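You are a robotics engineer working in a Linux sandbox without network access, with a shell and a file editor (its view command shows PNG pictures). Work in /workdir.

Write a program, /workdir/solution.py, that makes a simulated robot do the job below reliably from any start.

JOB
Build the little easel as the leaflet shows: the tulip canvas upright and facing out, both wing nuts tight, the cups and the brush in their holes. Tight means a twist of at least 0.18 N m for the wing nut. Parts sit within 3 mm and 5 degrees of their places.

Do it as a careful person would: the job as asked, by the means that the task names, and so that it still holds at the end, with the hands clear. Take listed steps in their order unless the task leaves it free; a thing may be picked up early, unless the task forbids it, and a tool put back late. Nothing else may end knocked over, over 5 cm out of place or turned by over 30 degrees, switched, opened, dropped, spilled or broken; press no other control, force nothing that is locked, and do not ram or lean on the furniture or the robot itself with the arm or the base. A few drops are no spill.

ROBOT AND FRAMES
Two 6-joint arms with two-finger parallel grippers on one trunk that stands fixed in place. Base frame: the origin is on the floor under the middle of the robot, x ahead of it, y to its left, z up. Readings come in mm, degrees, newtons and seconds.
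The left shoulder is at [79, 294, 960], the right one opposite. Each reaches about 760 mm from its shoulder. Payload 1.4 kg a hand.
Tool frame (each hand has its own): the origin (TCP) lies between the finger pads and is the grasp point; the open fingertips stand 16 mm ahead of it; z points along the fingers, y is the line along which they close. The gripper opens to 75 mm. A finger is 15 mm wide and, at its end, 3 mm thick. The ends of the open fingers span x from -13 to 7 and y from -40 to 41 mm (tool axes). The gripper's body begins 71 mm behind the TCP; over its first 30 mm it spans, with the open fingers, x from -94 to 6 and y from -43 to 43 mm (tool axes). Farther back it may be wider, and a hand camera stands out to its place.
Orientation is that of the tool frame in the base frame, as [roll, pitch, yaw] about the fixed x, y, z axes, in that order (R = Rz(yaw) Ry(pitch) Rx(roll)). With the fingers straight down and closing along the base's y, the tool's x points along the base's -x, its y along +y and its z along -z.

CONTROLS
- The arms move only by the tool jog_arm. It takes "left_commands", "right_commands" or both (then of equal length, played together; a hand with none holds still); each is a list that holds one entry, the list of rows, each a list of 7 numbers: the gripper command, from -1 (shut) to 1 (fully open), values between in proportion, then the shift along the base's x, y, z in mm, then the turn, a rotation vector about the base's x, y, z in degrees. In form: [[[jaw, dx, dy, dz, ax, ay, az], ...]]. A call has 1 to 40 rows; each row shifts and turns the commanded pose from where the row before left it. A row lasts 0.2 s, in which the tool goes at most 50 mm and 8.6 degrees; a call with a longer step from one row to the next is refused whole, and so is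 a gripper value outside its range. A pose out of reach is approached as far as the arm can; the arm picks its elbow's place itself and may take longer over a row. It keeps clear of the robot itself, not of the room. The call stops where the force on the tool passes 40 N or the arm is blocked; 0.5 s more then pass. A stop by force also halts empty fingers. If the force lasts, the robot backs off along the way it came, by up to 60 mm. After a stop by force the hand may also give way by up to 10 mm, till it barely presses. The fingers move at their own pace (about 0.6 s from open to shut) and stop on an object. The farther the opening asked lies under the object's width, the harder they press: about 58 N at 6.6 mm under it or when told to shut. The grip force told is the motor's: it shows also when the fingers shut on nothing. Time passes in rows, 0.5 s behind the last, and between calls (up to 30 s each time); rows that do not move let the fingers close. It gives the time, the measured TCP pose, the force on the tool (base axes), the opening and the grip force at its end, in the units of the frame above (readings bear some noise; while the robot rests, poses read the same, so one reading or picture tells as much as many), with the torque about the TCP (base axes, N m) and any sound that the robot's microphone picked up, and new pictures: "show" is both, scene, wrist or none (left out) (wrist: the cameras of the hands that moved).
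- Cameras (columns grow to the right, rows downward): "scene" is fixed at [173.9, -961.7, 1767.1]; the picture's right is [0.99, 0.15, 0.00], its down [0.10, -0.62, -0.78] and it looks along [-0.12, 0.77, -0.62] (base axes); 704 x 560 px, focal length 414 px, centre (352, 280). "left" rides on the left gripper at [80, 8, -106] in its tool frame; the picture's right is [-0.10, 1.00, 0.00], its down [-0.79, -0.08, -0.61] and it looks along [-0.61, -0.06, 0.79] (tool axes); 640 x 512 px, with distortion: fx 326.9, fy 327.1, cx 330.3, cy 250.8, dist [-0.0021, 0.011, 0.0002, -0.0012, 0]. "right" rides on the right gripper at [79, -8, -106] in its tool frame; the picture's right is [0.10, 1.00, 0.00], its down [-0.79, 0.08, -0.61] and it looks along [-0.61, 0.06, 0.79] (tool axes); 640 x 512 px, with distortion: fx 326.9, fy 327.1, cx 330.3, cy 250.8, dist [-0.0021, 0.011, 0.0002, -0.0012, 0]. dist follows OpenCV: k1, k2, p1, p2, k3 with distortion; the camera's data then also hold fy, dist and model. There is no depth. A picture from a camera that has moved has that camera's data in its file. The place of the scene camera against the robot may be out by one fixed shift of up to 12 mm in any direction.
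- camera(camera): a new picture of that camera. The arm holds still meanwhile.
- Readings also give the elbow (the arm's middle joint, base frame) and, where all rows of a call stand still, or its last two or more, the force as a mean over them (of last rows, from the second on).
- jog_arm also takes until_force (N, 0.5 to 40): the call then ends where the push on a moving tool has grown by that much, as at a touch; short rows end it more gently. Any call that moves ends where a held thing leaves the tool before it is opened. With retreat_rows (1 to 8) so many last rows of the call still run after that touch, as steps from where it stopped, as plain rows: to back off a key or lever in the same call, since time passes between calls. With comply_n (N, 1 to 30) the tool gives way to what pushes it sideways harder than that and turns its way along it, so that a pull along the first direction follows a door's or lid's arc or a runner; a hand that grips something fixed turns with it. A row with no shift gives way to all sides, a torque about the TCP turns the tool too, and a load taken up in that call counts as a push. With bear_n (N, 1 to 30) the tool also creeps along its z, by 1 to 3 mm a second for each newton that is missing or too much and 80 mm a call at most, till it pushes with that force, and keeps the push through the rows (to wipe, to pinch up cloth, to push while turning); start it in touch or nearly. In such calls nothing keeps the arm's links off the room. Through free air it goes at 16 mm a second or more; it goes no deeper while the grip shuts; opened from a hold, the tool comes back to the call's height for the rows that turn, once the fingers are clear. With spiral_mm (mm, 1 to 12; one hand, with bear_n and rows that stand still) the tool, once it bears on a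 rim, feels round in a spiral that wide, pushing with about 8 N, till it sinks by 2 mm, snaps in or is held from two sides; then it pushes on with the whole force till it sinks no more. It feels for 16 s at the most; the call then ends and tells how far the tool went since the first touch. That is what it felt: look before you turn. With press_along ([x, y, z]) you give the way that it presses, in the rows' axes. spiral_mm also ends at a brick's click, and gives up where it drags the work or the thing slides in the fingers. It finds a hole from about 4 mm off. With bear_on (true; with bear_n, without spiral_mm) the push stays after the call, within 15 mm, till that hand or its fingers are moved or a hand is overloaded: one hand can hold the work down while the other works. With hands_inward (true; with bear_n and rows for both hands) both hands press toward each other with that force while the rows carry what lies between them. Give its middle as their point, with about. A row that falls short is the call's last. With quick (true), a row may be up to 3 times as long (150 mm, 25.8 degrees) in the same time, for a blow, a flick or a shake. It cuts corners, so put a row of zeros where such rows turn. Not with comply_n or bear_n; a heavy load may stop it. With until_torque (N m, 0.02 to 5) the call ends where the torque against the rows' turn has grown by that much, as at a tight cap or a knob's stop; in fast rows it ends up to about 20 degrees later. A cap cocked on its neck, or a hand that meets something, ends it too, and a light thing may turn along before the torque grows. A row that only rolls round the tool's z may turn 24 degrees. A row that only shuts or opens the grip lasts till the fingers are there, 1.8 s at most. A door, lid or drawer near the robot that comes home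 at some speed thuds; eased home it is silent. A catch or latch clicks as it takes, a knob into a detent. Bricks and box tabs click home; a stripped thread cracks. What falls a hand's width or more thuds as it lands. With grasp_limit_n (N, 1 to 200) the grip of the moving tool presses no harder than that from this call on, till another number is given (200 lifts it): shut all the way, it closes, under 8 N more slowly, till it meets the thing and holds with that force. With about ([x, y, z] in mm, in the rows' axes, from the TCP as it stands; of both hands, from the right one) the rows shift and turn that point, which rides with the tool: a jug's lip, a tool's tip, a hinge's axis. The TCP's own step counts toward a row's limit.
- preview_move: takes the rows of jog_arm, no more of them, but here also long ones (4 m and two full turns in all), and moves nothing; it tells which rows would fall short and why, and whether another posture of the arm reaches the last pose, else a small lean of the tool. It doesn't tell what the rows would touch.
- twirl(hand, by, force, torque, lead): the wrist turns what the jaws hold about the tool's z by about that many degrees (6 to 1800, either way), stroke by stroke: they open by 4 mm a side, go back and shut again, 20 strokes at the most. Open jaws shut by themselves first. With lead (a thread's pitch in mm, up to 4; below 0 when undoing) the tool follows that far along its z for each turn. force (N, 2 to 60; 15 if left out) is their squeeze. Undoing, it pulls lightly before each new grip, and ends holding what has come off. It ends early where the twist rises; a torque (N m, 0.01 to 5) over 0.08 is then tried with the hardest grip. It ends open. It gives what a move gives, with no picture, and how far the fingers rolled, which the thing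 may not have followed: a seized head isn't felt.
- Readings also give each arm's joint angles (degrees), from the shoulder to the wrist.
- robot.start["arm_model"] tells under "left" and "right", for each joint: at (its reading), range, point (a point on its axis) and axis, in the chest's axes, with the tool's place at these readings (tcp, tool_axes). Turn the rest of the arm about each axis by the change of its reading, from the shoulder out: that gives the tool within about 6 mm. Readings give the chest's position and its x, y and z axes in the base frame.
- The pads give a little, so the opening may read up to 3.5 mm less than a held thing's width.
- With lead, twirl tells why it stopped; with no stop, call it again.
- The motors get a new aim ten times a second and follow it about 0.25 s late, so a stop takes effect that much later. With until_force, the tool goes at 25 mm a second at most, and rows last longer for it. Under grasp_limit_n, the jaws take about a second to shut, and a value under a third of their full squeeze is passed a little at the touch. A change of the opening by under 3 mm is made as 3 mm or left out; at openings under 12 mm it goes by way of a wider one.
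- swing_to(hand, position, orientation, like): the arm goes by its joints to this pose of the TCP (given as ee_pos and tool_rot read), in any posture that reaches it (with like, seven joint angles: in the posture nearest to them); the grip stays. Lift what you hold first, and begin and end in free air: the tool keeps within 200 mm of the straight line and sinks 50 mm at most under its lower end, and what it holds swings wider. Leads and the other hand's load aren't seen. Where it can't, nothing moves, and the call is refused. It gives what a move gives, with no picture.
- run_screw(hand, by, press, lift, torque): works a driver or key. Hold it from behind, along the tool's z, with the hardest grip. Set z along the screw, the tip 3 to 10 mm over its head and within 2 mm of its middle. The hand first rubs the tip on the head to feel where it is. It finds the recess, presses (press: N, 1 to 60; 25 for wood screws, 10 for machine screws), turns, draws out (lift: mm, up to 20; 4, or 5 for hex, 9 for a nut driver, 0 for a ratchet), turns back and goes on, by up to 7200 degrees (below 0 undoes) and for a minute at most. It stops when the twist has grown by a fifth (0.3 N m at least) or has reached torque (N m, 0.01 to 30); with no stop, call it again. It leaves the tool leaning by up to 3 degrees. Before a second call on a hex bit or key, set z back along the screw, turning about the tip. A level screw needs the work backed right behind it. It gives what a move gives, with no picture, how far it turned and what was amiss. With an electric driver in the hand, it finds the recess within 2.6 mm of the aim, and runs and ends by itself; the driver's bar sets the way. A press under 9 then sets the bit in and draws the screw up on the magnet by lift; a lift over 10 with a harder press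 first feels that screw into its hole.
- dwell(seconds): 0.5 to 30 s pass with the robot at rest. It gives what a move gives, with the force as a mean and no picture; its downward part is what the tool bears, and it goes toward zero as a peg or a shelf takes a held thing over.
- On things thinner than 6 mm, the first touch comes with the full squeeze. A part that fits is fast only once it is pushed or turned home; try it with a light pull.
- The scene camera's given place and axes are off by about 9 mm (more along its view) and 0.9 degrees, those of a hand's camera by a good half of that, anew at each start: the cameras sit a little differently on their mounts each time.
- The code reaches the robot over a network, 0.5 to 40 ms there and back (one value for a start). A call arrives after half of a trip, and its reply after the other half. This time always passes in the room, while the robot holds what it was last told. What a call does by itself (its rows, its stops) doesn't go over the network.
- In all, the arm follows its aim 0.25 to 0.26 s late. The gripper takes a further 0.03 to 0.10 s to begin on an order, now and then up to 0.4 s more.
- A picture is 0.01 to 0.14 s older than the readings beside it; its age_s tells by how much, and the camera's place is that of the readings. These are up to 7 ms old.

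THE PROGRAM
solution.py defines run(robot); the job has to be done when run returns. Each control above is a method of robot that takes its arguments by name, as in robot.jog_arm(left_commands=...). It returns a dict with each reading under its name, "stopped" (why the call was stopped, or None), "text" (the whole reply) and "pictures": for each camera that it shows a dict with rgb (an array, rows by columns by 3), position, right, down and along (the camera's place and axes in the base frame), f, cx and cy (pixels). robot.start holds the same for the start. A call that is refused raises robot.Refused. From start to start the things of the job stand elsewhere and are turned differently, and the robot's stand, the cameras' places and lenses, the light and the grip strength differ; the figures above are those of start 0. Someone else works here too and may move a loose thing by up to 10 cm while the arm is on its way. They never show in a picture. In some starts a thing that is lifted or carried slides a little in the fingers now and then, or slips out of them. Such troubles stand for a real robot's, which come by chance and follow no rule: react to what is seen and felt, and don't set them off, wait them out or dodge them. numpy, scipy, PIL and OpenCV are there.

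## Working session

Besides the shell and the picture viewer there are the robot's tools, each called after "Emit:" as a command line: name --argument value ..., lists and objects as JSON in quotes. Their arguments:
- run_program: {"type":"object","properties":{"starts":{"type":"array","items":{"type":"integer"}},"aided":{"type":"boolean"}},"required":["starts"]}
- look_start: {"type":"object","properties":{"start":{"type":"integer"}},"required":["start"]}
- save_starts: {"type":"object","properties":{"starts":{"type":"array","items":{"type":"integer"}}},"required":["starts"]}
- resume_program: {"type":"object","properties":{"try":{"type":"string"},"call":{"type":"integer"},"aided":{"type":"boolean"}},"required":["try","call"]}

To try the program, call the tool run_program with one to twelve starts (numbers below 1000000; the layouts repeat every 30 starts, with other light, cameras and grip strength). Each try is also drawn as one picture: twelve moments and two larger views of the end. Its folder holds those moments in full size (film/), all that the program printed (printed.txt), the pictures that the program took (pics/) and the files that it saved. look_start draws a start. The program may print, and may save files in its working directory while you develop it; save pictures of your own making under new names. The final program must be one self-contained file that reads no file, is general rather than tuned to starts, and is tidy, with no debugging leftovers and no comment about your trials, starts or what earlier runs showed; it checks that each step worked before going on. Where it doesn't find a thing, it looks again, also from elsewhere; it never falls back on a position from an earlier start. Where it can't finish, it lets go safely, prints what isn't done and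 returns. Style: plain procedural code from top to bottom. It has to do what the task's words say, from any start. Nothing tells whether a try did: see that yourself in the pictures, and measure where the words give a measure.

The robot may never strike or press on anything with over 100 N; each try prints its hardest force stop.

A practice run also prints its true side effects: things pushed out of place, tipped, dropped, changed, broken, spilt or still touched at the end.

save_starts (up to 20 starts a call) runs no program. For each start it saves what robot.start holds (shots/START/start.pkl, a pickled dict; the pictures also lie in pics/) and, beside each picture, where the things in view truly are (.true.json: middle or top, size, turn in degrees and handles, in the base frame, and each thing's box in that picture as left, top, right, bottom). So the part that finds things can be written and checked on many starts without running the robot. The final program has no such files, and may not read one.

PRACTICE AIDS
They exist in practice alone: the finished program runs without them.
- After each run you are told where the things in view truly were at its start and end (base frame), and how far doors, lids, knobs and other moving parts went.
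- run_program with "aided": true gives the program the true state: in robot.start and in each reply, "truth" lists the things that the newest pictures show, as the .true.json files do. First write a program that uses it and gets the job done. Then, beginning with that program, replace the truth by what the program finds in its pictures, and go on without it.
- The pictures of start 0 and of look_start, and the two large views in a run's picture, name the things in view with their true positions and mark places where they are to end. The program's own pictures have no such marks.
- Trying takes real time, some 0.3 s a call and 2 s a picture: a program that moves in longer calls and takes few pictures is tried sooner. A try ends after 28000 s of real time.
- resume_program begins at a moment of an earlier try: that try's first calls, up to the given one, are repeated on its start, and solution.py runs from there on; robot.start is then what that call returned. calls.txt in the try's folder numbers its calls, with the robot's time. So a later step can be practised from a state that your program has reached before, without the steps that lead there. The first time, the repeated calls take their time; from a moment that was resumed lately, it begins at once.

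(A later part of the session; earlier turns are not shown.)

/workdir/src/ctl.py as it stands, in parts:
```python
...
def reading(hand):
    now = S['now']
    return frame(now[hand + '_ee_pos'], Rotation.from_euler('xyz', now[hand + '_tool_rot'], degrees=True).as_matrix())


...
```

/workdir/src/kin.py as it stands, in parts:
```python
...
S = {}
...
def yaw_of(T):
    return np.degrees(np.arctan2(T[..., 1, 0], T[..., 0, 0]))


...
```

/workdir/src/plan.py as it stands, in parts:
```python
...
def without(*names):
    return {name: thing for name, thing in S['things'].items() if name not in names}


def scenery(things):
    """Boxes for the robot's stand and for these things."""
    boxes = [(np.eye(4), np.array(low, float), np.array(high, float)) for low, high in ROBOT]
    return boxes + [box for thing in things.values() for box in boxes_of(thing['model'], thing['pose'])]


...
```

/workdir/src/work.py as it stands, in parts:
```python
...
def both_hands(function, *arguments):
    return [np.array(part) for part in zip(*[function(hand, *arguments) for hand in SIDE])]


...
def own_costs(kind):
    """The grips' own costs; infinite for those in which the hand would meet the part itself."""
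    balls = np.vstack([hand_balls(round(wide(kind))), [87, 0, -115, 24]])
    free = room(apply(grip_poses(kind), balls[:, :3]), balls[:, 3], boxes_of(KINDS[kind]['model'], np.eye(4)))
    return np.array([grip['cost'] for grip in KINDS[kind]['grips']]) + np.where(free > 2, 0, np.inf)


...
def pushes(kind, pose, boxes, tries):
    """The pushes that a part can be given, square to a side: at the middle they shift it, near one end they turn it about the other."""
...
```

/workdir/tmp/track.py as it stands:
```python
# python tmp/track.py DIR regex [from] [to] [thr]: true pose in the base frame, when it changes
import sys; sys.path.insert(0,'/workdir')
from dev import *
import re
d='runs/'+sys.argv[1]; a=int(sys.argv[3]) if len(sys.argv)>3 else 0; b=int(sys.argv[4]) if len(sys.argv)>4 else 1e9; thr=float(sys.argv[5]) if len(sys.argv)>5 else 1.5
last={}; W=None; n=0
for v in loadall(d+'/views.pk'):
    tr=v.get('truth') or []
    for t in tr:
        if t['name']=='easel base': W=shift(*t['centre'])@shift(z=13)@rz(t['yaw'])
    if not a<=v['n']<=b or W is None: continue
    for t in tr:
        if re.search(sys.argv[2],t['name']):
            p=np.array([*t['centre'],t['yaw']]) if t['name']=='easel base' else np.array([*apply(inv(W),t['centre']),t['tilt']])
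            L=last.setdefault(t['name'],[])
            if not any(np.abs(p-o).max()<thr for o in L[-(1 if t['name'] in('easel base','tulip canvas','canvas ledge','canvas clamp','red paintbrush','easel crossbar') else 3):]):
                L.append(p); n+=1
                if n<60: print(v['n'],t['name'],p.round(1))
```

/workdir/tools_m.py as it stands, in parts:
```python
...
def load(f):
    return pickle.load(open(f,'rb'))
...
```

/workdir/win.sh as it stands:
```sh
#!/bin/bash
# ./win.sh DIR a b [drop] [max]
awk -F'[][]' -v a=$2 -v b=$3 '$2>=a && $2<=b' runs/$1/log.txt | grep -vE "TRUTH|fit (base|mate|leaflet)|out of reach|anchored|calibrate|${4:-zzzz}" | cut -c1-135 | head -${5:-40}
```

```bash
cd /workdir && python lg.py 043_start116 "FIT peg" "anchored|home|pinch" 40 | cut -c1-125; python tmp/track.py 043_start116 "peg" 200 900 3 | tail -12; python lg.py 043_start100 "" "anchored" 30 | cut -c1-130 | tail -22
```

```text
[228] === FIT peg 1 right 4.16
[237] gripped peg 1 13.2 58.9 [ 1.54 -0.5  -0.21]
[243] easel moved [-2.82 -0.2  -0.71]
[250] entered? -2.05
[254] slid in the hand 0.39 0.79 [ 5.43 -0.12  3.54  0.02  7.88 -0.  ]
[254] twisted 2.5 -0.22 [-18.18   5.18 -10.23]
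[263] entered? -4.53
[267] twisted 2.5 3.46 [-15.5    5.73  -2.08]
[271] twisted 3 3.48 [-15.51   5.66  -2.3 ]
[275] twisted 3.5 3.94 [-15.25   5.03  -0.91]
[280] placed peg 1 right 0.82 85 0.76 [ 0.62 -0.78  1.18] 1.31
[283] placed peg 1 left 0.72 70 0.6 [ 0.63 -3.35  0.9 ] 0.91
[293] easel moved [3.35 1.47 0.06]
[293] placed peg 1 left 0.73 63 0.43 [ 0.43  3.86 -0.69] 1.58
[295] placed peg 1 right 0.0 0 0.0 [ 0.63 -3.35  0.9 ] 0.0
[296] placed peg 1 left 0.68 95 0.54 [ 0.46 -4.57 -1.44] 2.35
[298] easel moved [-1.55 -2.09 -0.67]
[298] placed peg 1 right 0.78 125 0.31 [ 1.5  -0.83  0.67] 0.69
[300] placed peg 1 left 0.49 113 0.37 [0.83 3.03 2.29] 1.38
[302] placed peg 1 right 0.64 112 0.41 [ 2.59 11.54  0.02] 2.14
[304] placed peg 1 left 0.56 103 0.18 [ 0.5  -0.01  0.7 ] 0.24
[308] locate base [1.   0.87] [1.   0.65] [1.   0.63] [1.  0.6]
[308] TROUBLE the peg 1 did not stay in its place 
[311] locate peg 1 [0.64 0.68] [0.52 0.68] [0.45 0.64] [0.29 0.65]
[311] === FIT peg 2 left 4.64
[321] gripped peg 2 12.6 59.1 [-0.56  0.72 -0.55]
[334] entered? -3.51
[338] twisted 2.5 5.08 [-14.06   4.81  -1.2 ]
[342] twisted 3 7.2 [-12.18   4.     0.06]
[347] placed peg 2 left 0.81 118 0.84 [ -0.21 -18.01   0.62] 0.62
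[351] placed peg 2 left 0.61 82 0.77 [ -0.07 -12.62  -1.06] 1.06
[364] easel moved [1.86 2.27 0.  ]
[364] placed peg 2 left 0.74 61 0.84 [ 0.71 -0.21 -0.32] 0.72
[364] === MOVE clamp left 10.33 8 [375.74 189.02]
[372] gripped clamp 55.8 59.0 [-0.42 -0.44 -0.9 ]
[382] locate clamp [0.98 1.43] [0.98 0.6 ] [0.69 1.43] [0.59 1.2 ]
[382] === MOVE peg 1 left inf 0.0 None
[382] TROUBLE the peg 1 is out of reach 
[383] === MOVE peg 1 left inf 0.0 None
[383] TROUBLE the peg 1 is out of reach 
253 ledge peg [-53.7   6.7  13.    3. ]
258 ledge peg [-54.1   1.4  20.   11. ]
266 ledge peg [-55.9  10.2  20.   10. ]
293 ledge peg [-71.   15.7  10.    8. ]
298 ledge peg [-501.5  -73.3  -19.     0. ]
326 ledge peg [-55.8 -12.9  42.    1. ]
330 ledge peg [-53.1   0.7  24.    1. ]
331 ledge peg [-71.   15.7  10.    8. ]
337 ledge peg [-54.2  13.1  23.    1. ]
347 ledge peg [-53.6  14.3  21.    4. ]
364 ledge peg [-74.1  12.6   9.    7. ]
364 ledge peg [-55.6  26.3  22.    2. ]
[44] tulips {-1: [0.0, np.float32(0.024418604), np.float32(0.038855728), np.float32(0.03197827), np.float32(0.03486355), np.float3
[44] locate cup 1 [0.8  1.32] [0.79 1.32] [0.81 1.27] [0.81 1.27]
[44] locate cup 2 [0.81 1.27] [0.81 1.27] [0.25 0.65] [0.23 0.65]
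[44] locate peg 1 [0.66 1.34] [0.68 1.11] [0.65 0.96] [0.44 1.34]
[44] locate peg 2 [0.68 1.11] [0.55 0.81] [0.32 1.11] [0.28 0.81]
[44] locate nut 1 [0.59 0.76] [0.58 0.76] [0.32 0.55] [0.3  0.55]
[44] locate nut 2 [0.59 0.76] [0.58 0.76] [0.32 0.55] [0.3  0.55]
[44] locate nut 1 [0.59 0.76] [0.58 0.76] [0.32 0.55] [0.3  0.55]
[46] locate nut 1 [0.68 1.01] [0.68 1.01] [0.32 0.55] [0.3  0.55]
[46] locate nut 2 [0.32 0.55] [0.3  0.55] [0.18 0.82] [0.18 0.82]
[48] locate nut 2 [0.32 0.55] [0.31 0.55] [0.3  0.55] [0.3  0.55]
[51] locate nut 2 [0.32 0.55] [0.3  0.55] [0.2  0.57] [0.19 0.57]
[54] locate nut 2 [0.2  0.57] [0.19 0.57]
[57] locate nut 2 [0.2  0.57] [0.19 0.57]
[60] locate nut 2 [0.2  0.57] [0.19 0.57]
[63] locate nut 2 [0.2  0.57] [0.19 0.57]
[66] locate nut 2 [0.2  0.57] [0.19 0.57]
[68] locate nut 2 [0.2  0.57] [0.19 0.57]
[71] locate nut 2 [0.2  0.57] [0.19 0.57]
[73] locate nut 2 [0.2  0.57] [0.19 0.57]
[76] locate nut 2 [0.2  0.57] [0.19 0.57]
[78] locate nut 2 [0.2  0.57] [0.19 0.57]
```

```bash
cd /workdir
cat sim.py | head -40 | cut -c1-200; cat > tmp/p20.py <<'E'
exec(open('/workdir/sim.py').read().split("if __name__")[0])
import time
s,now,extra=pickle.load(open('runs/043_start110/state_323.pk','rb')); S.clear(); S.update(s); S['now']=now
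name='ledge'; th=S['things'][name]; boxes=scenery(without(name))
print({n:t['pose'][:2,3].round().tolist() for n,t in S['things'].items()})
for p in pushes('ledge',th['pose'],boxes,24000):
    cost=np.min([(both_hands(pick_costs,'ledge',p['pose'][None],boxes,a)[0]+own_costs('ledge')).min() for a in (0,-16,16)])
    print(round(p['cost'],1),p['path'][-1].round(),p['pose'][:2,3].round(),round(float(yaw_of(p['pose']))),'pick',round(cost,1),'tcp',p['T'][:3,3].round(),p['T'][:3,2].round(2))
E
OMP_NUM_THREADS=1 python tmp/p20.py | cut -c1-150 | head -50
```

```text
# offline planning test: python sim.py 0,1,2 [v]
exec(open('/workdir/fake.py').read())
def layout(k):
    now={'time':0}
    for h in SIDE:
        P=posture(h,250,480,1000,30,10); now.update({h+'_ee_pos':P[:3,3],h+'_tool_rot':Rotation.from_matrix(P[:3,:3]).as_euler('xyz',degrees=True),h+'_opening':75,h+'_gripper_force':0})
    begin(Fake(now)); S['things'],S['table']=pickle.load(open(f'layouts/{k}.pk','rb'))
    v=pickle.load(open('tmp/cal_35.pk','rb'))[2][-1]
    for h in SIDE: S['blank'][h]=dict({k:v[k] for k in ('fx','fy','cx','cy','dist')},hand=h); S['blank'][h]['blocked']=np.zeros((512,640),np.uint8); S['blank'][h]['blocked']=cover(S['blank'][h],grippe
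def follow_base(*a): return True
def is_there(*a): return True
def see_fitted(view,name,step):
    t=S['things'][name]; t['looks']=t.get('looks',0)+1
    return frame(step['out']*(14 if t['looks']==1 else 0))@step['goal'],S['things']['base']['pose']
def study_base(*a): pass
def screw_down(name,step):
    c=both_hands(wrench_costs,step,without(name))[0]; OUT.append('wrench%.0f/%.0f'%tuple(c)); assert np.isfinite(c.min()); return True
def hunt(name): S['doubts'].discard(name)
def insert(step,goal,hands): settle(hands[0],way_in(step,goal,step['lead'])); glide(hands[0],way_in(step,goal,{'washer':3,'peg':14}.get(step['kind'],0)))
def watch(*a): return []
OUT=[]
def log(*a):
    if VERB[0] and a[0] not in('  settle','gripped','lifted'): print(round(time.time()-t0),*[round(float(x),2) if isinstance(x,(float,np.floating)) else x for x in a],flush=True)
    if a[0]=='=== MOVE': OUT.append('mv(%s %s %.0f%s)'%(a[1],a[2][0],a[3],' a%d'%a[4] if a[4] else ' DRAG%s'%a[5][:2].round() if a[5] is not None and len(a[5])==3 else ''))
    if a[0]=='=== FIT': OUT.append('%s%s%.0f'%(a[1][:3],a[2][0].upper(),a[3]))
    if a[0]=='TROUBLE':
        OUT.append('[%s]'%a[1])
        if sum(o[0]=='[' for o in OUT)>2: raise a[1]
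    if a[0]=='pinch': OUT.append('pinch%.0f/%.0f'%tuple(a[1]))
    if a[0]=='slid': OUT.append('slide')
def plot(extra=()):
    im=np.full((400,700,3),255,np.uint8)
    def px(P): return np.int32(np.c_[350-P[:,1]/2,440-P[:,0]/2])
    for n,t in list(S['things'].items())+list(extra):
        for b in t['model']['solids'][:(1 if n=='leaflet' else 99)]: cv2.polylines(im,[cv2.convexHull(px(apply(t['pose'],b['corners'])))],True,(0,0,0) if n else (0,0,255),1)
        if n=='base':
            for c,a,r in BASE['rings']: cv2.circle(im,tuple(px(apply(t['pose'],[c]))[0].tolist()),int(r/2),(255,0,0),1)
        cv2.putText(im,n,tuple(px(t['pose'][None,:3,3])[0].tolist()),0,.35,(0,120,0))
    cv2.rectangle(im,(350-218,440-82),(350+218,400),(128,128,128),-1)
    for x in range(200,801,100): cv2.putText(im,str(x),(0,440-x//2),0,.3,(0,0,0))
{'leaflet': [698.0, -47.0], 'ledge': [666.0, -391.0], 'rack': [565.0, -279.0], 'brush': [565.0, -279.0], 'washer 1': [565.0, -334.0], 'washer 2': [565
5.6 [ 5. 23.  0.] [ 670. -374.] 77 pick inf tcp [ 643. -496.  754.] [ 0.75 -0.08 -0.66]
9.4 [-23.   5.   0.] [ 648. -387.] 77 pick inf tcp [ 730. -406.  755.] [ 0.79  0.07 -0.61]
9.7 [-41.   9.   0.] [ 631. -383.] 77 pick inf tcp [ 730. -406.  755.] [ 0.79  0.07 -0.61]
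10.4 [-23.   8.   0.] [ 655. -391.] 85 pick inf tcp [ 750. -375.  755.] [ 0.67  0.27 -0.69]
10.7 [-41.  13.   0.] [ 644. -392.] 93 pick inf tcp [ 750. -375.  755.] [ 0.67  0.27 -0.69]
11.0 [-59.  15.   0.] [ 633. -395.] 101 pick 2.9 tcp [ 750. -375.  755.] [ 0.67  0.27 -0.69]
9.4 [-24.   2.   0.] [ 656. -387.] 70 pick inf tcp [ 718. -459.  755.] [ 0.79  0.   -0.61]
10.1 [-42.   6.   0.] [ 646. -381.] 62 pick 2.1 tcp [ 718. -458.  756.] [ 0.64 -0.37 -0.67]
6.6 [ -5. -23.   0.] [ 662. -409.] 77 pick inf tcp [ 690. -286.  756.] [ 0.63 -0.28 -0.72]
5.5 [23. -5.  0.] [ 683. -395.] 77 pick inf tcp [ 634. -388.  756.] [ 0.66  0.39 -0.64]
5.9 [41. -9.  0.] [ 701. -399.] 77 pick inf tcp [ 633. -387.  755.] [ 0.71  0.3  -0.63]
6.2 [ 59. -13.   0.] [ 718. -403.] 77 pick inf tcp [ 633. -387.  755.] [ 0.71  0.3  -0.63]
6.6 [ 76. -17.   0.] [ 736. -407.] 77 pick inf tcp [ 633. -387.  755.] [ 0.71  0.3  -0.63]
7.2 [ 94. -21.   0.] [ 754. -411.] 77 pick inf tcp [ 633. -387.  755.] [ 0.71  0.3  -0.63]
9.0 [111. -25.   0.] [ 771. -415.] 77 pick inf tcp [ 633. -387.  755.] [ 0.71  0.3  -0.63]
5.5 [23. -8.  0.] [ 676. -394.] 85 pick inf tcp [ 621. -440.  755.] [ 0.73  0.35 -0.58]
5.9 [ 41. -13.   0.] [ 687. -396.] 93 pick inf tcp [ 621. -440.  755.] [ 0.73  0.35 -0.58]
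6.2 [ 59. -15.   0.] [ 698. -396.] 101 pick inf tcp [ 621. -440.  755.] [ 0.73  0.35 -0.58]
6.6 [ 78. -14.   0.] [ 709. -394.] 108 pick inf tcp [ 621. -439.  755.] [ 0.74  0.32 -0.58]
7.1 [ 96. -11.   0.] [ 719. -392.] 116 pick 4.9 tcp [ 621. -438.  755.] [ 0.68 -0.33 -0.65]
7.8 [114.  -6.   0.] [ 729. -387.] 124 pick 3.7 tcp [ 621. -438.  755.] [ 0.68 -0.33 -0.65]
5.6 [24. -2.  0.] [ 676. -393.] 70 pick inf tcp [ 645. -338.  755.] [ 0.64  0.53 -0.56]
5.9 [42. -6.  0.] [ 687. -396.] 62 pick inf tcp [ 645. -338.  755.] [ 0.64  0.53 -0.56]
6.3 [ 60. -12.   0.] [ 697. -401.] 54 pick 5.1 tcp [ 645. -338.  755.] [ 0.64  0.53 -0.56]
6.9 [ 76. -20.   0.] [ 706. -407.] 46 pick 3.2 tcp [ 645. -338.  754.] [ 0.68  0.51 -0.53]
7.7 [ 92. -31.   0.] [ 714. -414.] 39 pick 2.8 tcp [ 645. -338.  754.] [ 0.68  0.51 -0.53]
```

```bash
cd /workdir && ./win.sh 043_start116 237 284 "locate|settle" 34; grep -n "def show_fits" -A14 dev.py | cut -c1-200
```

```text
[237] gripped peg 1 13.2 58.9 [ 1.54 -0.5  -0.21]
[238] lifted [-1.07  1.1  -2.41  0.2   0.13  0.04]
[241] watch 6 [0.94 0.94] [473.85  83.71 847.08]
[243] easel moved [-2.82 -0.2  -0.71]
[243]   fit held peg 1 n 32 sup 0.91 [-0.67 -0.04 -0.68  0.01  0.33 -0.03]
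[243]   fit peg 1 n 93 sup 0.8 [ 1.33 -0.46 -0.81 -0.1  -0.04  0.22]
[243] line_up [-0.23 -1.25 -1.65  0.02 -0.08  0.11  0.02 -0.44  0.79 -0.64 -0.02  0.05] [0.44 0.47 0.33 0.59 0.51 0.58]
[243] leans [42.44 39.36] [13.65 13.55] [0, 1]
[246]   fit held peg 1 n 32 sup 0.94 [-0.7  -0.02 -0.8   0.    0.39 -0.02]
[246]   fit peg 1 n 106 sup 0.74 [ 0.96 -0.69 -0.57 -0.19 -0.06  0.8 ]
[246] line_up [-0.68 -2.   -1.02  0.07 -0.17  0.22 -0.01 -0.43  0.87 -0.67 -0.03  0.12] [0.35 0.5  0.28 0.59 0.51 0.6 ]
[250] entered? 0 -2.05 [-0.33 -2.25  0.5 ]
[254] slid in the hand 0.39 0.79 [ 5.43 -0.12  3.54  0.02  7.88 -0.  ]
[254]   fit held peg 1 n 49 sup 0.78 [ 0.17 -0.03 -0.18 -0.01  0.13  0.04]
[254]   fit peg 1 n 146 sup 0.48 [-3.18 -2.79 -0.09  0.99 -0.22  0.62]
[254] line_up [-0.27  0.32 -0.06  0.33 -0.07 -0.06 -0.02 -1.5  -0.09  0.07 -0.06  0.25] [0.33 0.49 0.29 0.65 0.88 0.68]
[254] twisted 2.5 -0.22 [-18.18   5.18 -10.23]
[259]   fit held peg 1 n 49 sup 0.76 [ 0.06  0.03 -0.02 -0.01  0.07  0.  ]
[259]   fit peg 1 n 143 sup 0.46 [ 1.25  0.33 -1.92  1.42 -0.55  0.09]
[259] line_up [ 0.81  0.12 -0.35  0.52 -0.27 -0.06 -0.05 -0.58 -0.23 -0.05 -0.09  0.07] [0.36 0.46 0.3  0.65 0.61 0.53]
[263] entered? 1 -4.53 [ 2.5  -2.37 -0.63]
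[267]   fit held peg 1 n 48 sup 0.71 [-0.01 -0.09 -0.25  0.09  0.06 -0.01]
[267]   fit peg 1 n 131 sup 0.48 [ 2.99  0.9  -1.45 -0.27  0.21  0.55]
[267] line_up [ 0.93 -0.66 -1.28 -0.04  0.04  0.04  0.09 -0.51 -0.02 -0.28 -0.02  0.01] [0.35 0.49 0.3  0.69 0.59 0.6 ]
[267] twisted 2.5 3.46 [-15.5    5.73  -2.08]
[271]   fit held peg 1 n 48 sup 0.74 [ 0.02 -0.1  -0.25  0.06  0.05 -0.07]
[271]   fit peg 1 n 132 sup 0.49 [ 3.97 -0.67 -1.9  -1.03 -0.    0.62]
[271] line_up [ 0.63 -1.25 -1.58 -0.22  0.13  0.07  0.09 -0.95 -0.14 -0.56 -0.08  0.09] [0.32 0.49 0.29 0.66 0.56 0.58]
[271] twisted 3 3.48 [-15.51   5.66  -2.3 ]
[275]   fit held peg 1 n 49 sup 0.74 [ 0.09 -0.06 -0.11  0.02  0.08 -0.06]
[275]   fit peg 1 n 123 sup 0.49 [ 0.52 -1.92  0.46 -0.38 -0.28  0.43]
[275] line_up [ 0.62 -2.6   0.01 -0.14  0.03  0.04  0.06 -0.35  0.   -0.15 -0.11  0.05] [0.32 0.53 0.3  0.65 0.56 0.58]
[275] twisted 3.5 3.94 [-15.25   5.03  -0.91]
[280]   fit placed peg 1 n 85 sup 0.76 [ 0.62 -0.78  1.18 -0.65 -0.34  0.28]
65:def show_fits(d,ns,out='tmp/a.png',cols=3,size=480,pad=25,crop=True):
66-    fs=loadall(d+'/fits.pk'); vs={v['n']:v for v in run_views(d)}; ims=[]
67-    for n in ns:
68-        im=cv2.imread(vs[n]['file']); own=[f for f in fs if f['n']==n]
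69-        a=np.vstack([f['uv'] for f in own]+[np.zeros((0,2))])
70-        c=(max(0,int(a[:,0].min()-pad)),max(0,int(a[:,1].min()-pad)),int(a[:,0].max()+pad),int(a[:,1].max()+pad)) if len(a) and crop else (0,0,640,512)
71-        im=im[c[1]:c[3],c[0]:c[2]]; sc=size/max(im.shape[:2]); im=cv2.resize(im,None,fx=sc,fy=sc,interpolation=cv2.INTER_CUBIC)
72-        for k,f in enumerate(own):
73-            for u,v in (f['uv']-c[:2]+0.5)*sc-0.5: cv2.circle(im,(int(u*8),int(v*8)),6,((255,255,0),(255,0,255),(0,255,0),(0,0,255))[k%4],-1,cv2.LINE_AA,3)
74-        im=np.ascontiguousarray(im[::-1,::-1]); cv2.putText(im,'%d %s'%(n,vs[n]['hand'][0]),(3,14),0,0.5,(0,255,255),1); ims.append(im)
75-    montage(ims,out,cols)
76-
77-def zoom(d,ns,out,name='washer',r=55,cols=4,size=400,dots=True):
78-    fs=loadall(d+'/fits.pk'); vs={v['n']:v for v in run_views(d)}; ims=[]
79-    for n in ns:
```

```bash
cd /workdir && wc -l src/*.py && cat src/ctl.py
```

```text
   245 src/ctl.py
    28 src/dev0.py
    29 src/dev1.py
    65 src/dev2.py
    20 src/dev3.py
     9 src/dev4.py
    45 src/devlog.py
   268 src/find.py
   340 src/job.py
   185 src/kin.py
    61 src/models.py
    59 src/parts.py
   124 src/plan.py
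    20 src/t1.py
    59 src/t2.py
    24 src/t3.py
    16 src/t4.py
     7 src/t5.py
    33 src/t6.py
    53 src/t7.py
    26 src/t8.py
    28 src/t9.py
   258 src/vis.py
  1062 src/work.py
  3064 total


# ---------------------------------------------------------------- moving

class Trouble(Exception):
    """A step did not work out; the text says how."""


def reading(hand):
    now = S['now']
    return frame(now[hand + '_ee_pos'], Rotation.from_euler('xyz', now[hand + '_tool_rot'], degrees=True).as_matrix())


def angles(hand):
    return joints(hand, reading(hand))[0]


def tool(hand):
    return true_pose(hand, angles(hand))


def opening(hand):
    return S['now'][hand + '_opening']


def send(hand, aims, width=None, **options):
    """Plays the aims (commanded poses) row by row. True if the call ran to its end."""
    jaws = np.zeros(len(aims)) + (S['jaw'][hand] if width is None else np.clip(width / 37.5 - 1, -1, 1))
    S['jaw'][hand] = jaws[-1]
    for first in range(0, len(aims), 40):
        part = np.concatenate([[S['aim'][hand]], aims[first:first + 40]])
        rows = np.column_stack([jaws[first:first + 40], gap(part[:-1], part[1:])]).tolist()
        S['now'] = S['robot'].jog_arm(**{hand + '_commands': [rows]}, **options)
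        stopped = S['now']['stopped'] or ''
        short = stopped or 'out of reach' in S['now']['text']
        log_call(hand, part, options)
        S['aim'][hand] = part[-1]
        if short:
            anchor(hand)
        check_hold(hand, stopped)
        if short:
            return False
    return True


def anchor(hand):
    """Commands the arm to where it stands, since a call that falls short leaves its commanded pose unknown."""
    now, q = S['now'], angles(hand)
    S['aim'][hand] = reading(hand)
    S['adrift'].add(hand)
    if np.minimum(q - Q_LOW, Q_HIGH - q).min() > 2.5 and q[2] > 10:
        with contextlib.suppress(S['robot'].Refused):
            log_swing(hand)
            S['now'] = S['robot'].swing_to(hand=hand, position=now[hand + '_ee_pos'], orientation=now[hand + '_tool_rot'],
                                           like=now[hand + '_joint angles'])
            log('anchored', hand, S['now']['stopped'], gap(S['aim'][hand], reading(hand)))
            S['adrift'] -= set() if S['now']['stopped'] else {hand}


def check_hold(hand, stopped):
    """Notes a part that has slipped out of the fingers as lying somewhere below them."""
    held = S['held']
    if held and held['hand'] == hand and (opening(hand) < held['width'] - 4 or 'left the tool' in stopped):
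        pose = tool(hand) @ held['pose']
        under = shift(*pose[:2, 3], TABLE) @ rz(yaw_of(pose @ inv(KINDS[held['kind']]['rest']))) @ KINDS[held['kind']]['rest']
        S['things'][held['name']] = new_thing(held['kind'], held['source'] if norm((pose - held['source'])[:2, 3]) < 15 else under)
        S['held'], S['goal'][hand] = None, tool(hand)
        S['doubts'].add(held['name'])
        raise Trouble('the ' + held['name'] + ' slipped out of the fingers')


def new_thing(kind, pose):
    return {'kind': kind, 'model': KINDS[kind]['model'], 'pose': pose}


def in_rows(hand, path, pace):
    """Cuts a path of joint angles into commanded poses, at most pace mm and degrees apart."""
    aims = [S['aim'][hand]]
    for a, b in zip([joints(hand, aims[0])[0]] + list(path[:-1]), path):
        count = int(np.abs(b - a).max() / 9) + 1
        while True:
            poses = np.concatenate([aims[-1:], forward(hand, np.linspace(a, b, count + 1)[1:])])
            steps = gap(poses[:-1], poses[1:])
            excess = max(norm(steps[:, :3]).max() / pace[0], norm(steps[:, 3:]).max() / pace[1])
            if excess <= 1:
                break
            count = int(count * excess) + 1
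        aims += list(poses[1:])
    return np.array(aims[1:])


def set_grip(hand, width, rows=3, **options):
    send(hand, np.array([S['aim'][hand]] * rows), width, **options)


def leverage(hand, q, point):
    """For each joint, the shift (m) of a point of the tool and its turn, per radian."""
    links = chain(hand, q)
    axes = joint_axes(hand, links)
    at = (links[6][..., :3, :3] * np.asarray(point, float)[..., None, :]).sum(-1) + links[6][..., :3, 3]
    arms = at[..., None, :] - np.stack([link[..., :3, 3] for link in links[:6]], -2)
    return np.concatenate([np.cross(axes, arms) / 1000, axes], -1)


def stiffness(hand, T, point, way):
    """The force (N) for each mm that a point of the tool, held in line, is commanded beyond a stop."""
    J = leverage(hand, solve_arm(hand, T)[0], point)[:, :3]
    return way @ np.linalg.solve(1000 * J.T @ (np.radians(1 / STIFFNESS)[:, None] * J), way)


def beyond(hand, q, push=(0, 0, 0), point=(0, 0, 0)):
    """The command with which the soft joints reach q, bear the load, and push (N) with a point of the tool."""
    loads, held = [(point, push)], S['held']
    if held and held['hand'] == hand:
        loads.append((apply(held['pose'], KINDS[held['kind']]['middle']), UP * held['weight']))
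    torque = sum((leverage(hand, q, at)[..., :3] * np.asarray(force, float)[..., None, :]).sum(-1) for at, force in loads)
    return np.clip(q + S['lag'][hand] + torque / STIFFNESS, Q_LOW + 0.5, Q_HIGH - 0.5)


def drive(hand, poses, push=(0, 0, 0), point=(0, 0, 0), pace=(30, 6), **options):
    """Takes the tool through true poses."""
    S['goal'][hand] = poses[-1]
    return send(hand, in_rows(hand, beyond(hand, solve_arm(hand, np.asarray(poses))[0], push, point), pace), **options)


def glide(hand, T, step=12.0, **options):
    """Goes straight to T, in rows of step mm at most."""
    way = gap(S['goal'][hand], T)
    count = int(max(norm(way[:3]) / step, norm(way[3:]) / 5)) + 1
    return drive(hand, between(S['goal'][hand], T, count), **options)


def off_by(hand, T, point):
    return apply(tool(hand), point) - apply(T, point)


def settle(hand, T, point=(0, 0, 0), within=1.0, way=UP, tries=4, **options):
    """Goes to T through free air and corrects till the point is within so many mm, twice that along the way."""
    offs = []
    for attempt in range(tries):
        glide(hand, T, **options)
        off = off_by(hand, T, point)
        offs.append(off)
        if norm(off - way * (off @ way) / 2) < within:
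            break
        S['lag'][hand] += 0.5 * np.clip(solve_arm(hand, T)[0] - angles(hand), -2, 2)
    log('  settle', *offs)


# ---------------------------------------------------------------- calibration

def look(hand):
    """A picture of the hand's camera, with the camera's pose and the hand itself masked out."""
    reply = S['robot'].camera(camera=hand)
    view = make_view(reply['pictures'][hand])
    view.update(hand=hand, q=angles(hand), opening=opening(hand))
    view['pose'] = camera_pose(hand, view['q'])
    view['blocked'] = cover(view, gripper(round(view['opening'])), inv(S['mount'][hand]), 3)
    log_view(view, reply)
    return view


def misses(sights, marks):
    out = np.zeros((len(sights), 6))
    for hand in SIDE:
        own = [i for i, sight in enumerate(sights) if sight['hand'] == hand]
        if own:
            q, C, mark = (np.array([sights[i][key] for i in own]) for key in ('q', 'C', 'mark'))
            out[own] = untwist(inv(marks[mark]) @ camera_pose(hand, q) @ C)
    return out


def note_sight(view, result, mark):
    """Keeps a measured pose of something that stands still, for the arm's calibration."""
    slop = adjoint(inv(S['mount'][view['hand']] @ result['C'])) * [0.5, 0.5, 0.5, 0.12, 0.12, 0.12]
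    spread = np.linalg.inv(result['info'] + np.eye(6) * 1e-3) + slop @ slop.T
    S['sights'].append({'hand': view['hand'], 'q': view['q'], 'C': result['C'], 'mark': mark,
                        'weight': np.linalg.inv(np.linalg.cholesky(spread))})


def oddness():
    """How unusual both arms' errors are, in spreads; a shoulder's level shift counts by what is left of it at the tool."""
    away = np.array([S['errors'][hand] - ARM_USUAL for hand in SIDE])
    for row, hand in zip(away, SIDE):
        q = joints(hand, frame((400, 300 * SIDE[hand], 850), DOWN))[0]
        row[12:14] = (true_pose(hand, q) - forward(hand, q))[:2, 3] - [1.4, 0]
    return away / ARM_SPREAD


def calibrate():
    """Adjusts both arms' errors and the places of the things seen till all sights agree."""
    sights, size = S['sights'], len(ARM_USUAL)
    weights = np.array([sight['weight'] for sight in sights])
    own = np.array([sight['mark'] for sight in sights])
    for scale in (30, 8, 4, 3):
        marks = np.array(S['marks'])
        miss, odd = misses(sights, marks), oddness()
        J = np.zeros((len(sights), 6, 2 * size + 3 * len(marks)))
        hold = np.eye(J.shape[2]) / 100
        for k in range(size):
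            for hand in SIDE:
                S['errors'][hand][k] += 0.01
            change, odder = (misses(sights, marks) - miss) / 0.01, (oddness() - odd) / 0.01
            for i, hand in enumerate(SIDE):
                S['errors'][hand][k] -= 0.01
                J[:, :, i * size + k] = change * np.array([sight['hand'] == hand for sight in sights])[:, None]
                hold[i * size:(i + 1) * size, i * size + k] = odder[i]
        for k, step in enumerate(np.eye(3) * 0.01):
            J[np.arange(len(sights)), :, 2 * size + 3 * own + k] = (misses(sights, nudged(marks, step)) - miss) / 0.01
        miss = (weights @ miss[..., None])[..., 0]
        trust = 1 / np.sqrt(1 + (norm(miss) / scale) ** 2)
        J = np.vstack([((weights @ J) * trust[:, None, None]).reshape(6 * len(sights), -1), hold])
        step = -np.linalg.solve(J.T @ J, J.T @ np.concatenate([(miss * trust[:, None]).ravel(), odd.ravel(), np.zeros(3 * len(marks))]))
        for i, hand in enumerate(SIDE):
            S['errors'][hand] += step[i * size:(i + 1) * size]
        S['marks'] = list(nudged(marks, step[2 * size:].reshape(-1, 3)))
    log('calibrate', len(sights), np.sort(norm(miss))[[len(miss) // 2, -1]], *[S['errors'][hand].round(1) for hand in SIDE])


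def nudged(T, step):
    """The pose slid over the table and turned about its own origin by step (x, y, yaw)."""
    step = np.asarray(step, float)
    return frame(T[..., :3, 3] + step * [1, 1, 0], (rz(step[..., 2]) @ T)[..., :3, :3])


def begin(robot):
    S.clear()
    S.update(robot=robot, now=robot.start, sights=[], marks=[], jaw={hand: 1.0 for hand in SIDE},
             errors={hand: ARM_USUAL.copy() for hand in SIDE}, mount={hand: mount(hand) for hand in SIDE})
    S.update(aim={hand: reading(hand) for hand in SIDE}, goal={hand: tool(hand) for hand in SIDE},
             lag={hand: np.zeros(6) for hand in SIDE}, things={}, held=None, blank={}, doubts=set(), failed=[], keep_off=[], shunned=[],
             adrift=set(), chance=np.random.default_rng(0),
             table=np.array([[100, -820], [860, 840]]), prepared=0, done=0, unchecked=None, upset=False)


def find_camera(hand):
    views = []
    for width in (30, 50, 75):
        set_grip(hand, width, 4)
        views.append(look(hand))
        views[-1]['blocked'][:] = 0
    S['mount'][hand], support = find_mount(hand, views)
    S['blank'][hand] = {key: views[-1][key] for key in ('hand', 'fx', 'fy', 'cx', 'cy', 'dist')}
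    S['blank'][hand]['blocked'] = cover(views[-1], gripper(75), inv(S['mount'][hand]), 3)
    log('mount', hand, untwist(inv(mount(hand)) @ S['mount'][hand]), support)
```

```bash
cd /workdir && cat src/plan.py
```

```text
# ---------------------------------------------------------------- keeping clear

def bounds(model):
    """The model's bodies as boxes (low and high corner) in its own frame."""
    return np.array([(body['corners'].min(0), body['corners'].max(0)) for body in model['solids']])


@functools.lru_cache(200)
def hand_balls(width):
    """The hand with its camera as balls (x, y, z, radius) in the tool frame."""
    rows = [(14.5, 1.5, -3.5, 2), (8, 2, -10, 3), (0, 2.8, -17, 3), (-10, 3.8, -25, 4), (-22, 6, -33, 3), (-35, 9, -41, 3),
            (-48, 11.5, -53, 3), (-66, 13, -80, 4)]
    balls = [(x, s * (width / 2 + r), z, r) for z, r, back, count in rows for x in np.linspace(back, 5.6 - r, count) for s in (-1, 1)]
    balls += [(x, y, -82, 21) for x in (-76, -44, -12) for y in (-27, 0, 27)]
    balls += [(-48, 0, -125, 40), (-46, 0, -160, 42), (0, 0, -122, 13), (25, 0, -122, 13), (50, 0, -122, 13)]
    return np.array(balls)


def fill(model, size=17.0):
    """Balls that cover a model."""
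    balls = []
    for low, high in bounds(model):
        counts = np.ceil((high - low) / size).astype(int)
        cell = (high - low) / counts
        balls += [(*(low + cell * (np.array(i) + 0.5)), norm(cell) / 2) for i in np.ndindex(*counts)]
    return np.array(balls)


def arm_balls(hand, q, width, load=None):
    """The centres (stack, ball, xyz) and radii of the balls that make up the arm, its hand and its load."""
    links = frame(S['errors'][hand][12:15]) @ np.array(chain(hand, true_joints(hand, q)))
    own = np.vstack([hand_balls(round(width)), [*apply(S['mount'][hand], (0, 0, -11)), 14]] + ([] if load is None else [load]))
    centres = [apply(links[6], own[:, :3]), apply(links[4], [(0, 0, 0), (52, 0, 0), (0, 0, 74)]),
               apply(links[2], [(0, 0, 0), (65, 0, 55), (125, 0, 60), (185, 0, 60)])]
    return np.concatenate(centres, -2), np.concatenate([own[:, 3], [42, 36, 45, 48, 42, 40, 40]])


def boxes_of(model, pose):
    return [(inv(pose), low, high) for low, high in bounds(model)]


def without(*names):
    return {name: thing for name, thing in S['things'].items() if name not in names}


def scenery(things):
    """Boxes for the robot's stand and for these things."""
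    boxes = [(np.eye(4), np.array(low, float), np.array(high, float)) for low, high in ROBOT]
    return boxes + [box for thing in things.values() for box in boxes_of(thing['model'], thing['pose'])]


def arm_boxes(hand, q, width=75, load=None, margin=0):
    centres, radii = arm_balls(hand, q, width, load)
    return [(np.eye(4), c - r - margin, c + r + margin) for c, r in zip(centres, radii) if r > 5]


def obstacles(hand):
    """All that an arm has to keep off just now, but the table top."""
    other = OTHER[hand]
    return scenery(S['things']) + S['keep_off'] + arm_boxes(other, angles(other), opening(other), margin=25)


def room(centres, radii, boxes, cap=40.0):
    """The least distance (at most cap) from each stack's balls to the boxes."""
    least = np.full(len(centres), cap)
    lows, highs = (centres - radii[:, None]).min(1) - cap, (centres + radii[:, None]).max(1) + cap
    for T, low, high in boxes:
        middle, half = apply(inv(T), (low + high) / 2), np.abs(T[:3, :3].T) @ (high - low) / 2
        near = np.nonzero(((middle + half > lows) & (middle - half < highs)).all(1))[0]
        if len(near):
            out = np.abs(apply(T, centres[near]) - (low + high) / 2) - (high - low) / 2
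            distance = norm(np.maximum(out, 0)) + np.minimum(out.max(-1), 0) - radii
            least[near] = np.minimum(least[near], distance.min(1))
    return least


def clearance(hand, q, width, boxes, load=None, floor=TABLE):
    """The room round the arm. The robot shuns its platform by its own readings, so the arm as read must be clear of that too."""
    centres, radii = arm_balls(hand, q, width, load)
    height = centres[..., 2] - radii - floor + np.where(radii < 4, 8, 0)
    as_read = apply(forward(hand, q) @ inv(true_pose(hand, q)), centres[:, radii > 12])
    return np.min([room(centres, radii, boxes), height.min(1), room(as_read, radii[radii > 12], boxes_of(PLATFORM, np.eye(4)))], 0)


def finely(path, step):
    """The path of joint angles cut up so that no point of the arm goes more than about step mm at a time."""
    return np.vstack([np.linspace(a, b, int(np.abs(b - a) @ LEVERS / step) + 2) for a, b in zip(path, path[1:])])


def route(hand, start, goal, width, boxes, load=None):
    """Joint angles to pass on a free way from start to goal, or None. The room asked for grows away from both ends."""
    ends = np.array([start, goal])
    tight = np.minimum(clearance(hand, ends, width, boxes, load, TABLE + 35) - 1.5, 3)
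    places = true_pose(hand, ends)
    chance = np.random.default_rng(0)

    def free(path, most):
        q = finely([start] + path, 14)
        gone = norm(true_pose(hand, q)[:, None, :3, 3] - places[:, :3, 3])
        needed = np.minimum(most, (tight + np.where(tight < 0, 0.15, most / 150) * gone).min(1))
        return all((clearance(hand, q[some], width, boxes, load, TABLE + 35) >= needed[some]).all()
                   for some in (slice(None, None, 7), slice(None)))

    def beside(T, offset):
        return np.clip(solve_arm(hand, frame(offset) @ T)[0], Q_LOW + 4, Q_HIGH - 4)

    def ways():
        yield [goal]
        for level in np.arange(places[:, 2, 3].min() + 40, 1180, 40):
            yield [beside(T, UP * (level - T[2, 3])) for T in places if level > T[2, 3]] + [goal]
        for attempt in range(300):
            first, last = (beside(T, chance.uniform([-80, -60, 0], [70, 60, 150]) * chance.uniform(0.2, 1)) for T in places)
            middle = (first + last) / 2 + chance.normal(0, 1, 6) * [15, 15, 15, 20, 15, 20] - [0, 20, 0, 0, 0, 0]
            yield [first, np.clip(middle, Q_LOW + 4, Q_HIGH - 4), last, goal]

    return next((path for most in (22, 12, 6) for path in ways() if free(path, most)), None)


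LEVERS = np.array([7, 7, 6, 4, 3, 2])
PLATFORM = block(-150, 163, -436, 436, 795, 860)
ROBOT = [((-150, -441, 791), (167, 441, 865)), ((-60, -60, 860), (60, 60, 1800)),
         ((5, 245, 860), (115, 355, 1010)), ((5, -355, 860), (115, -245, 1010))]
```

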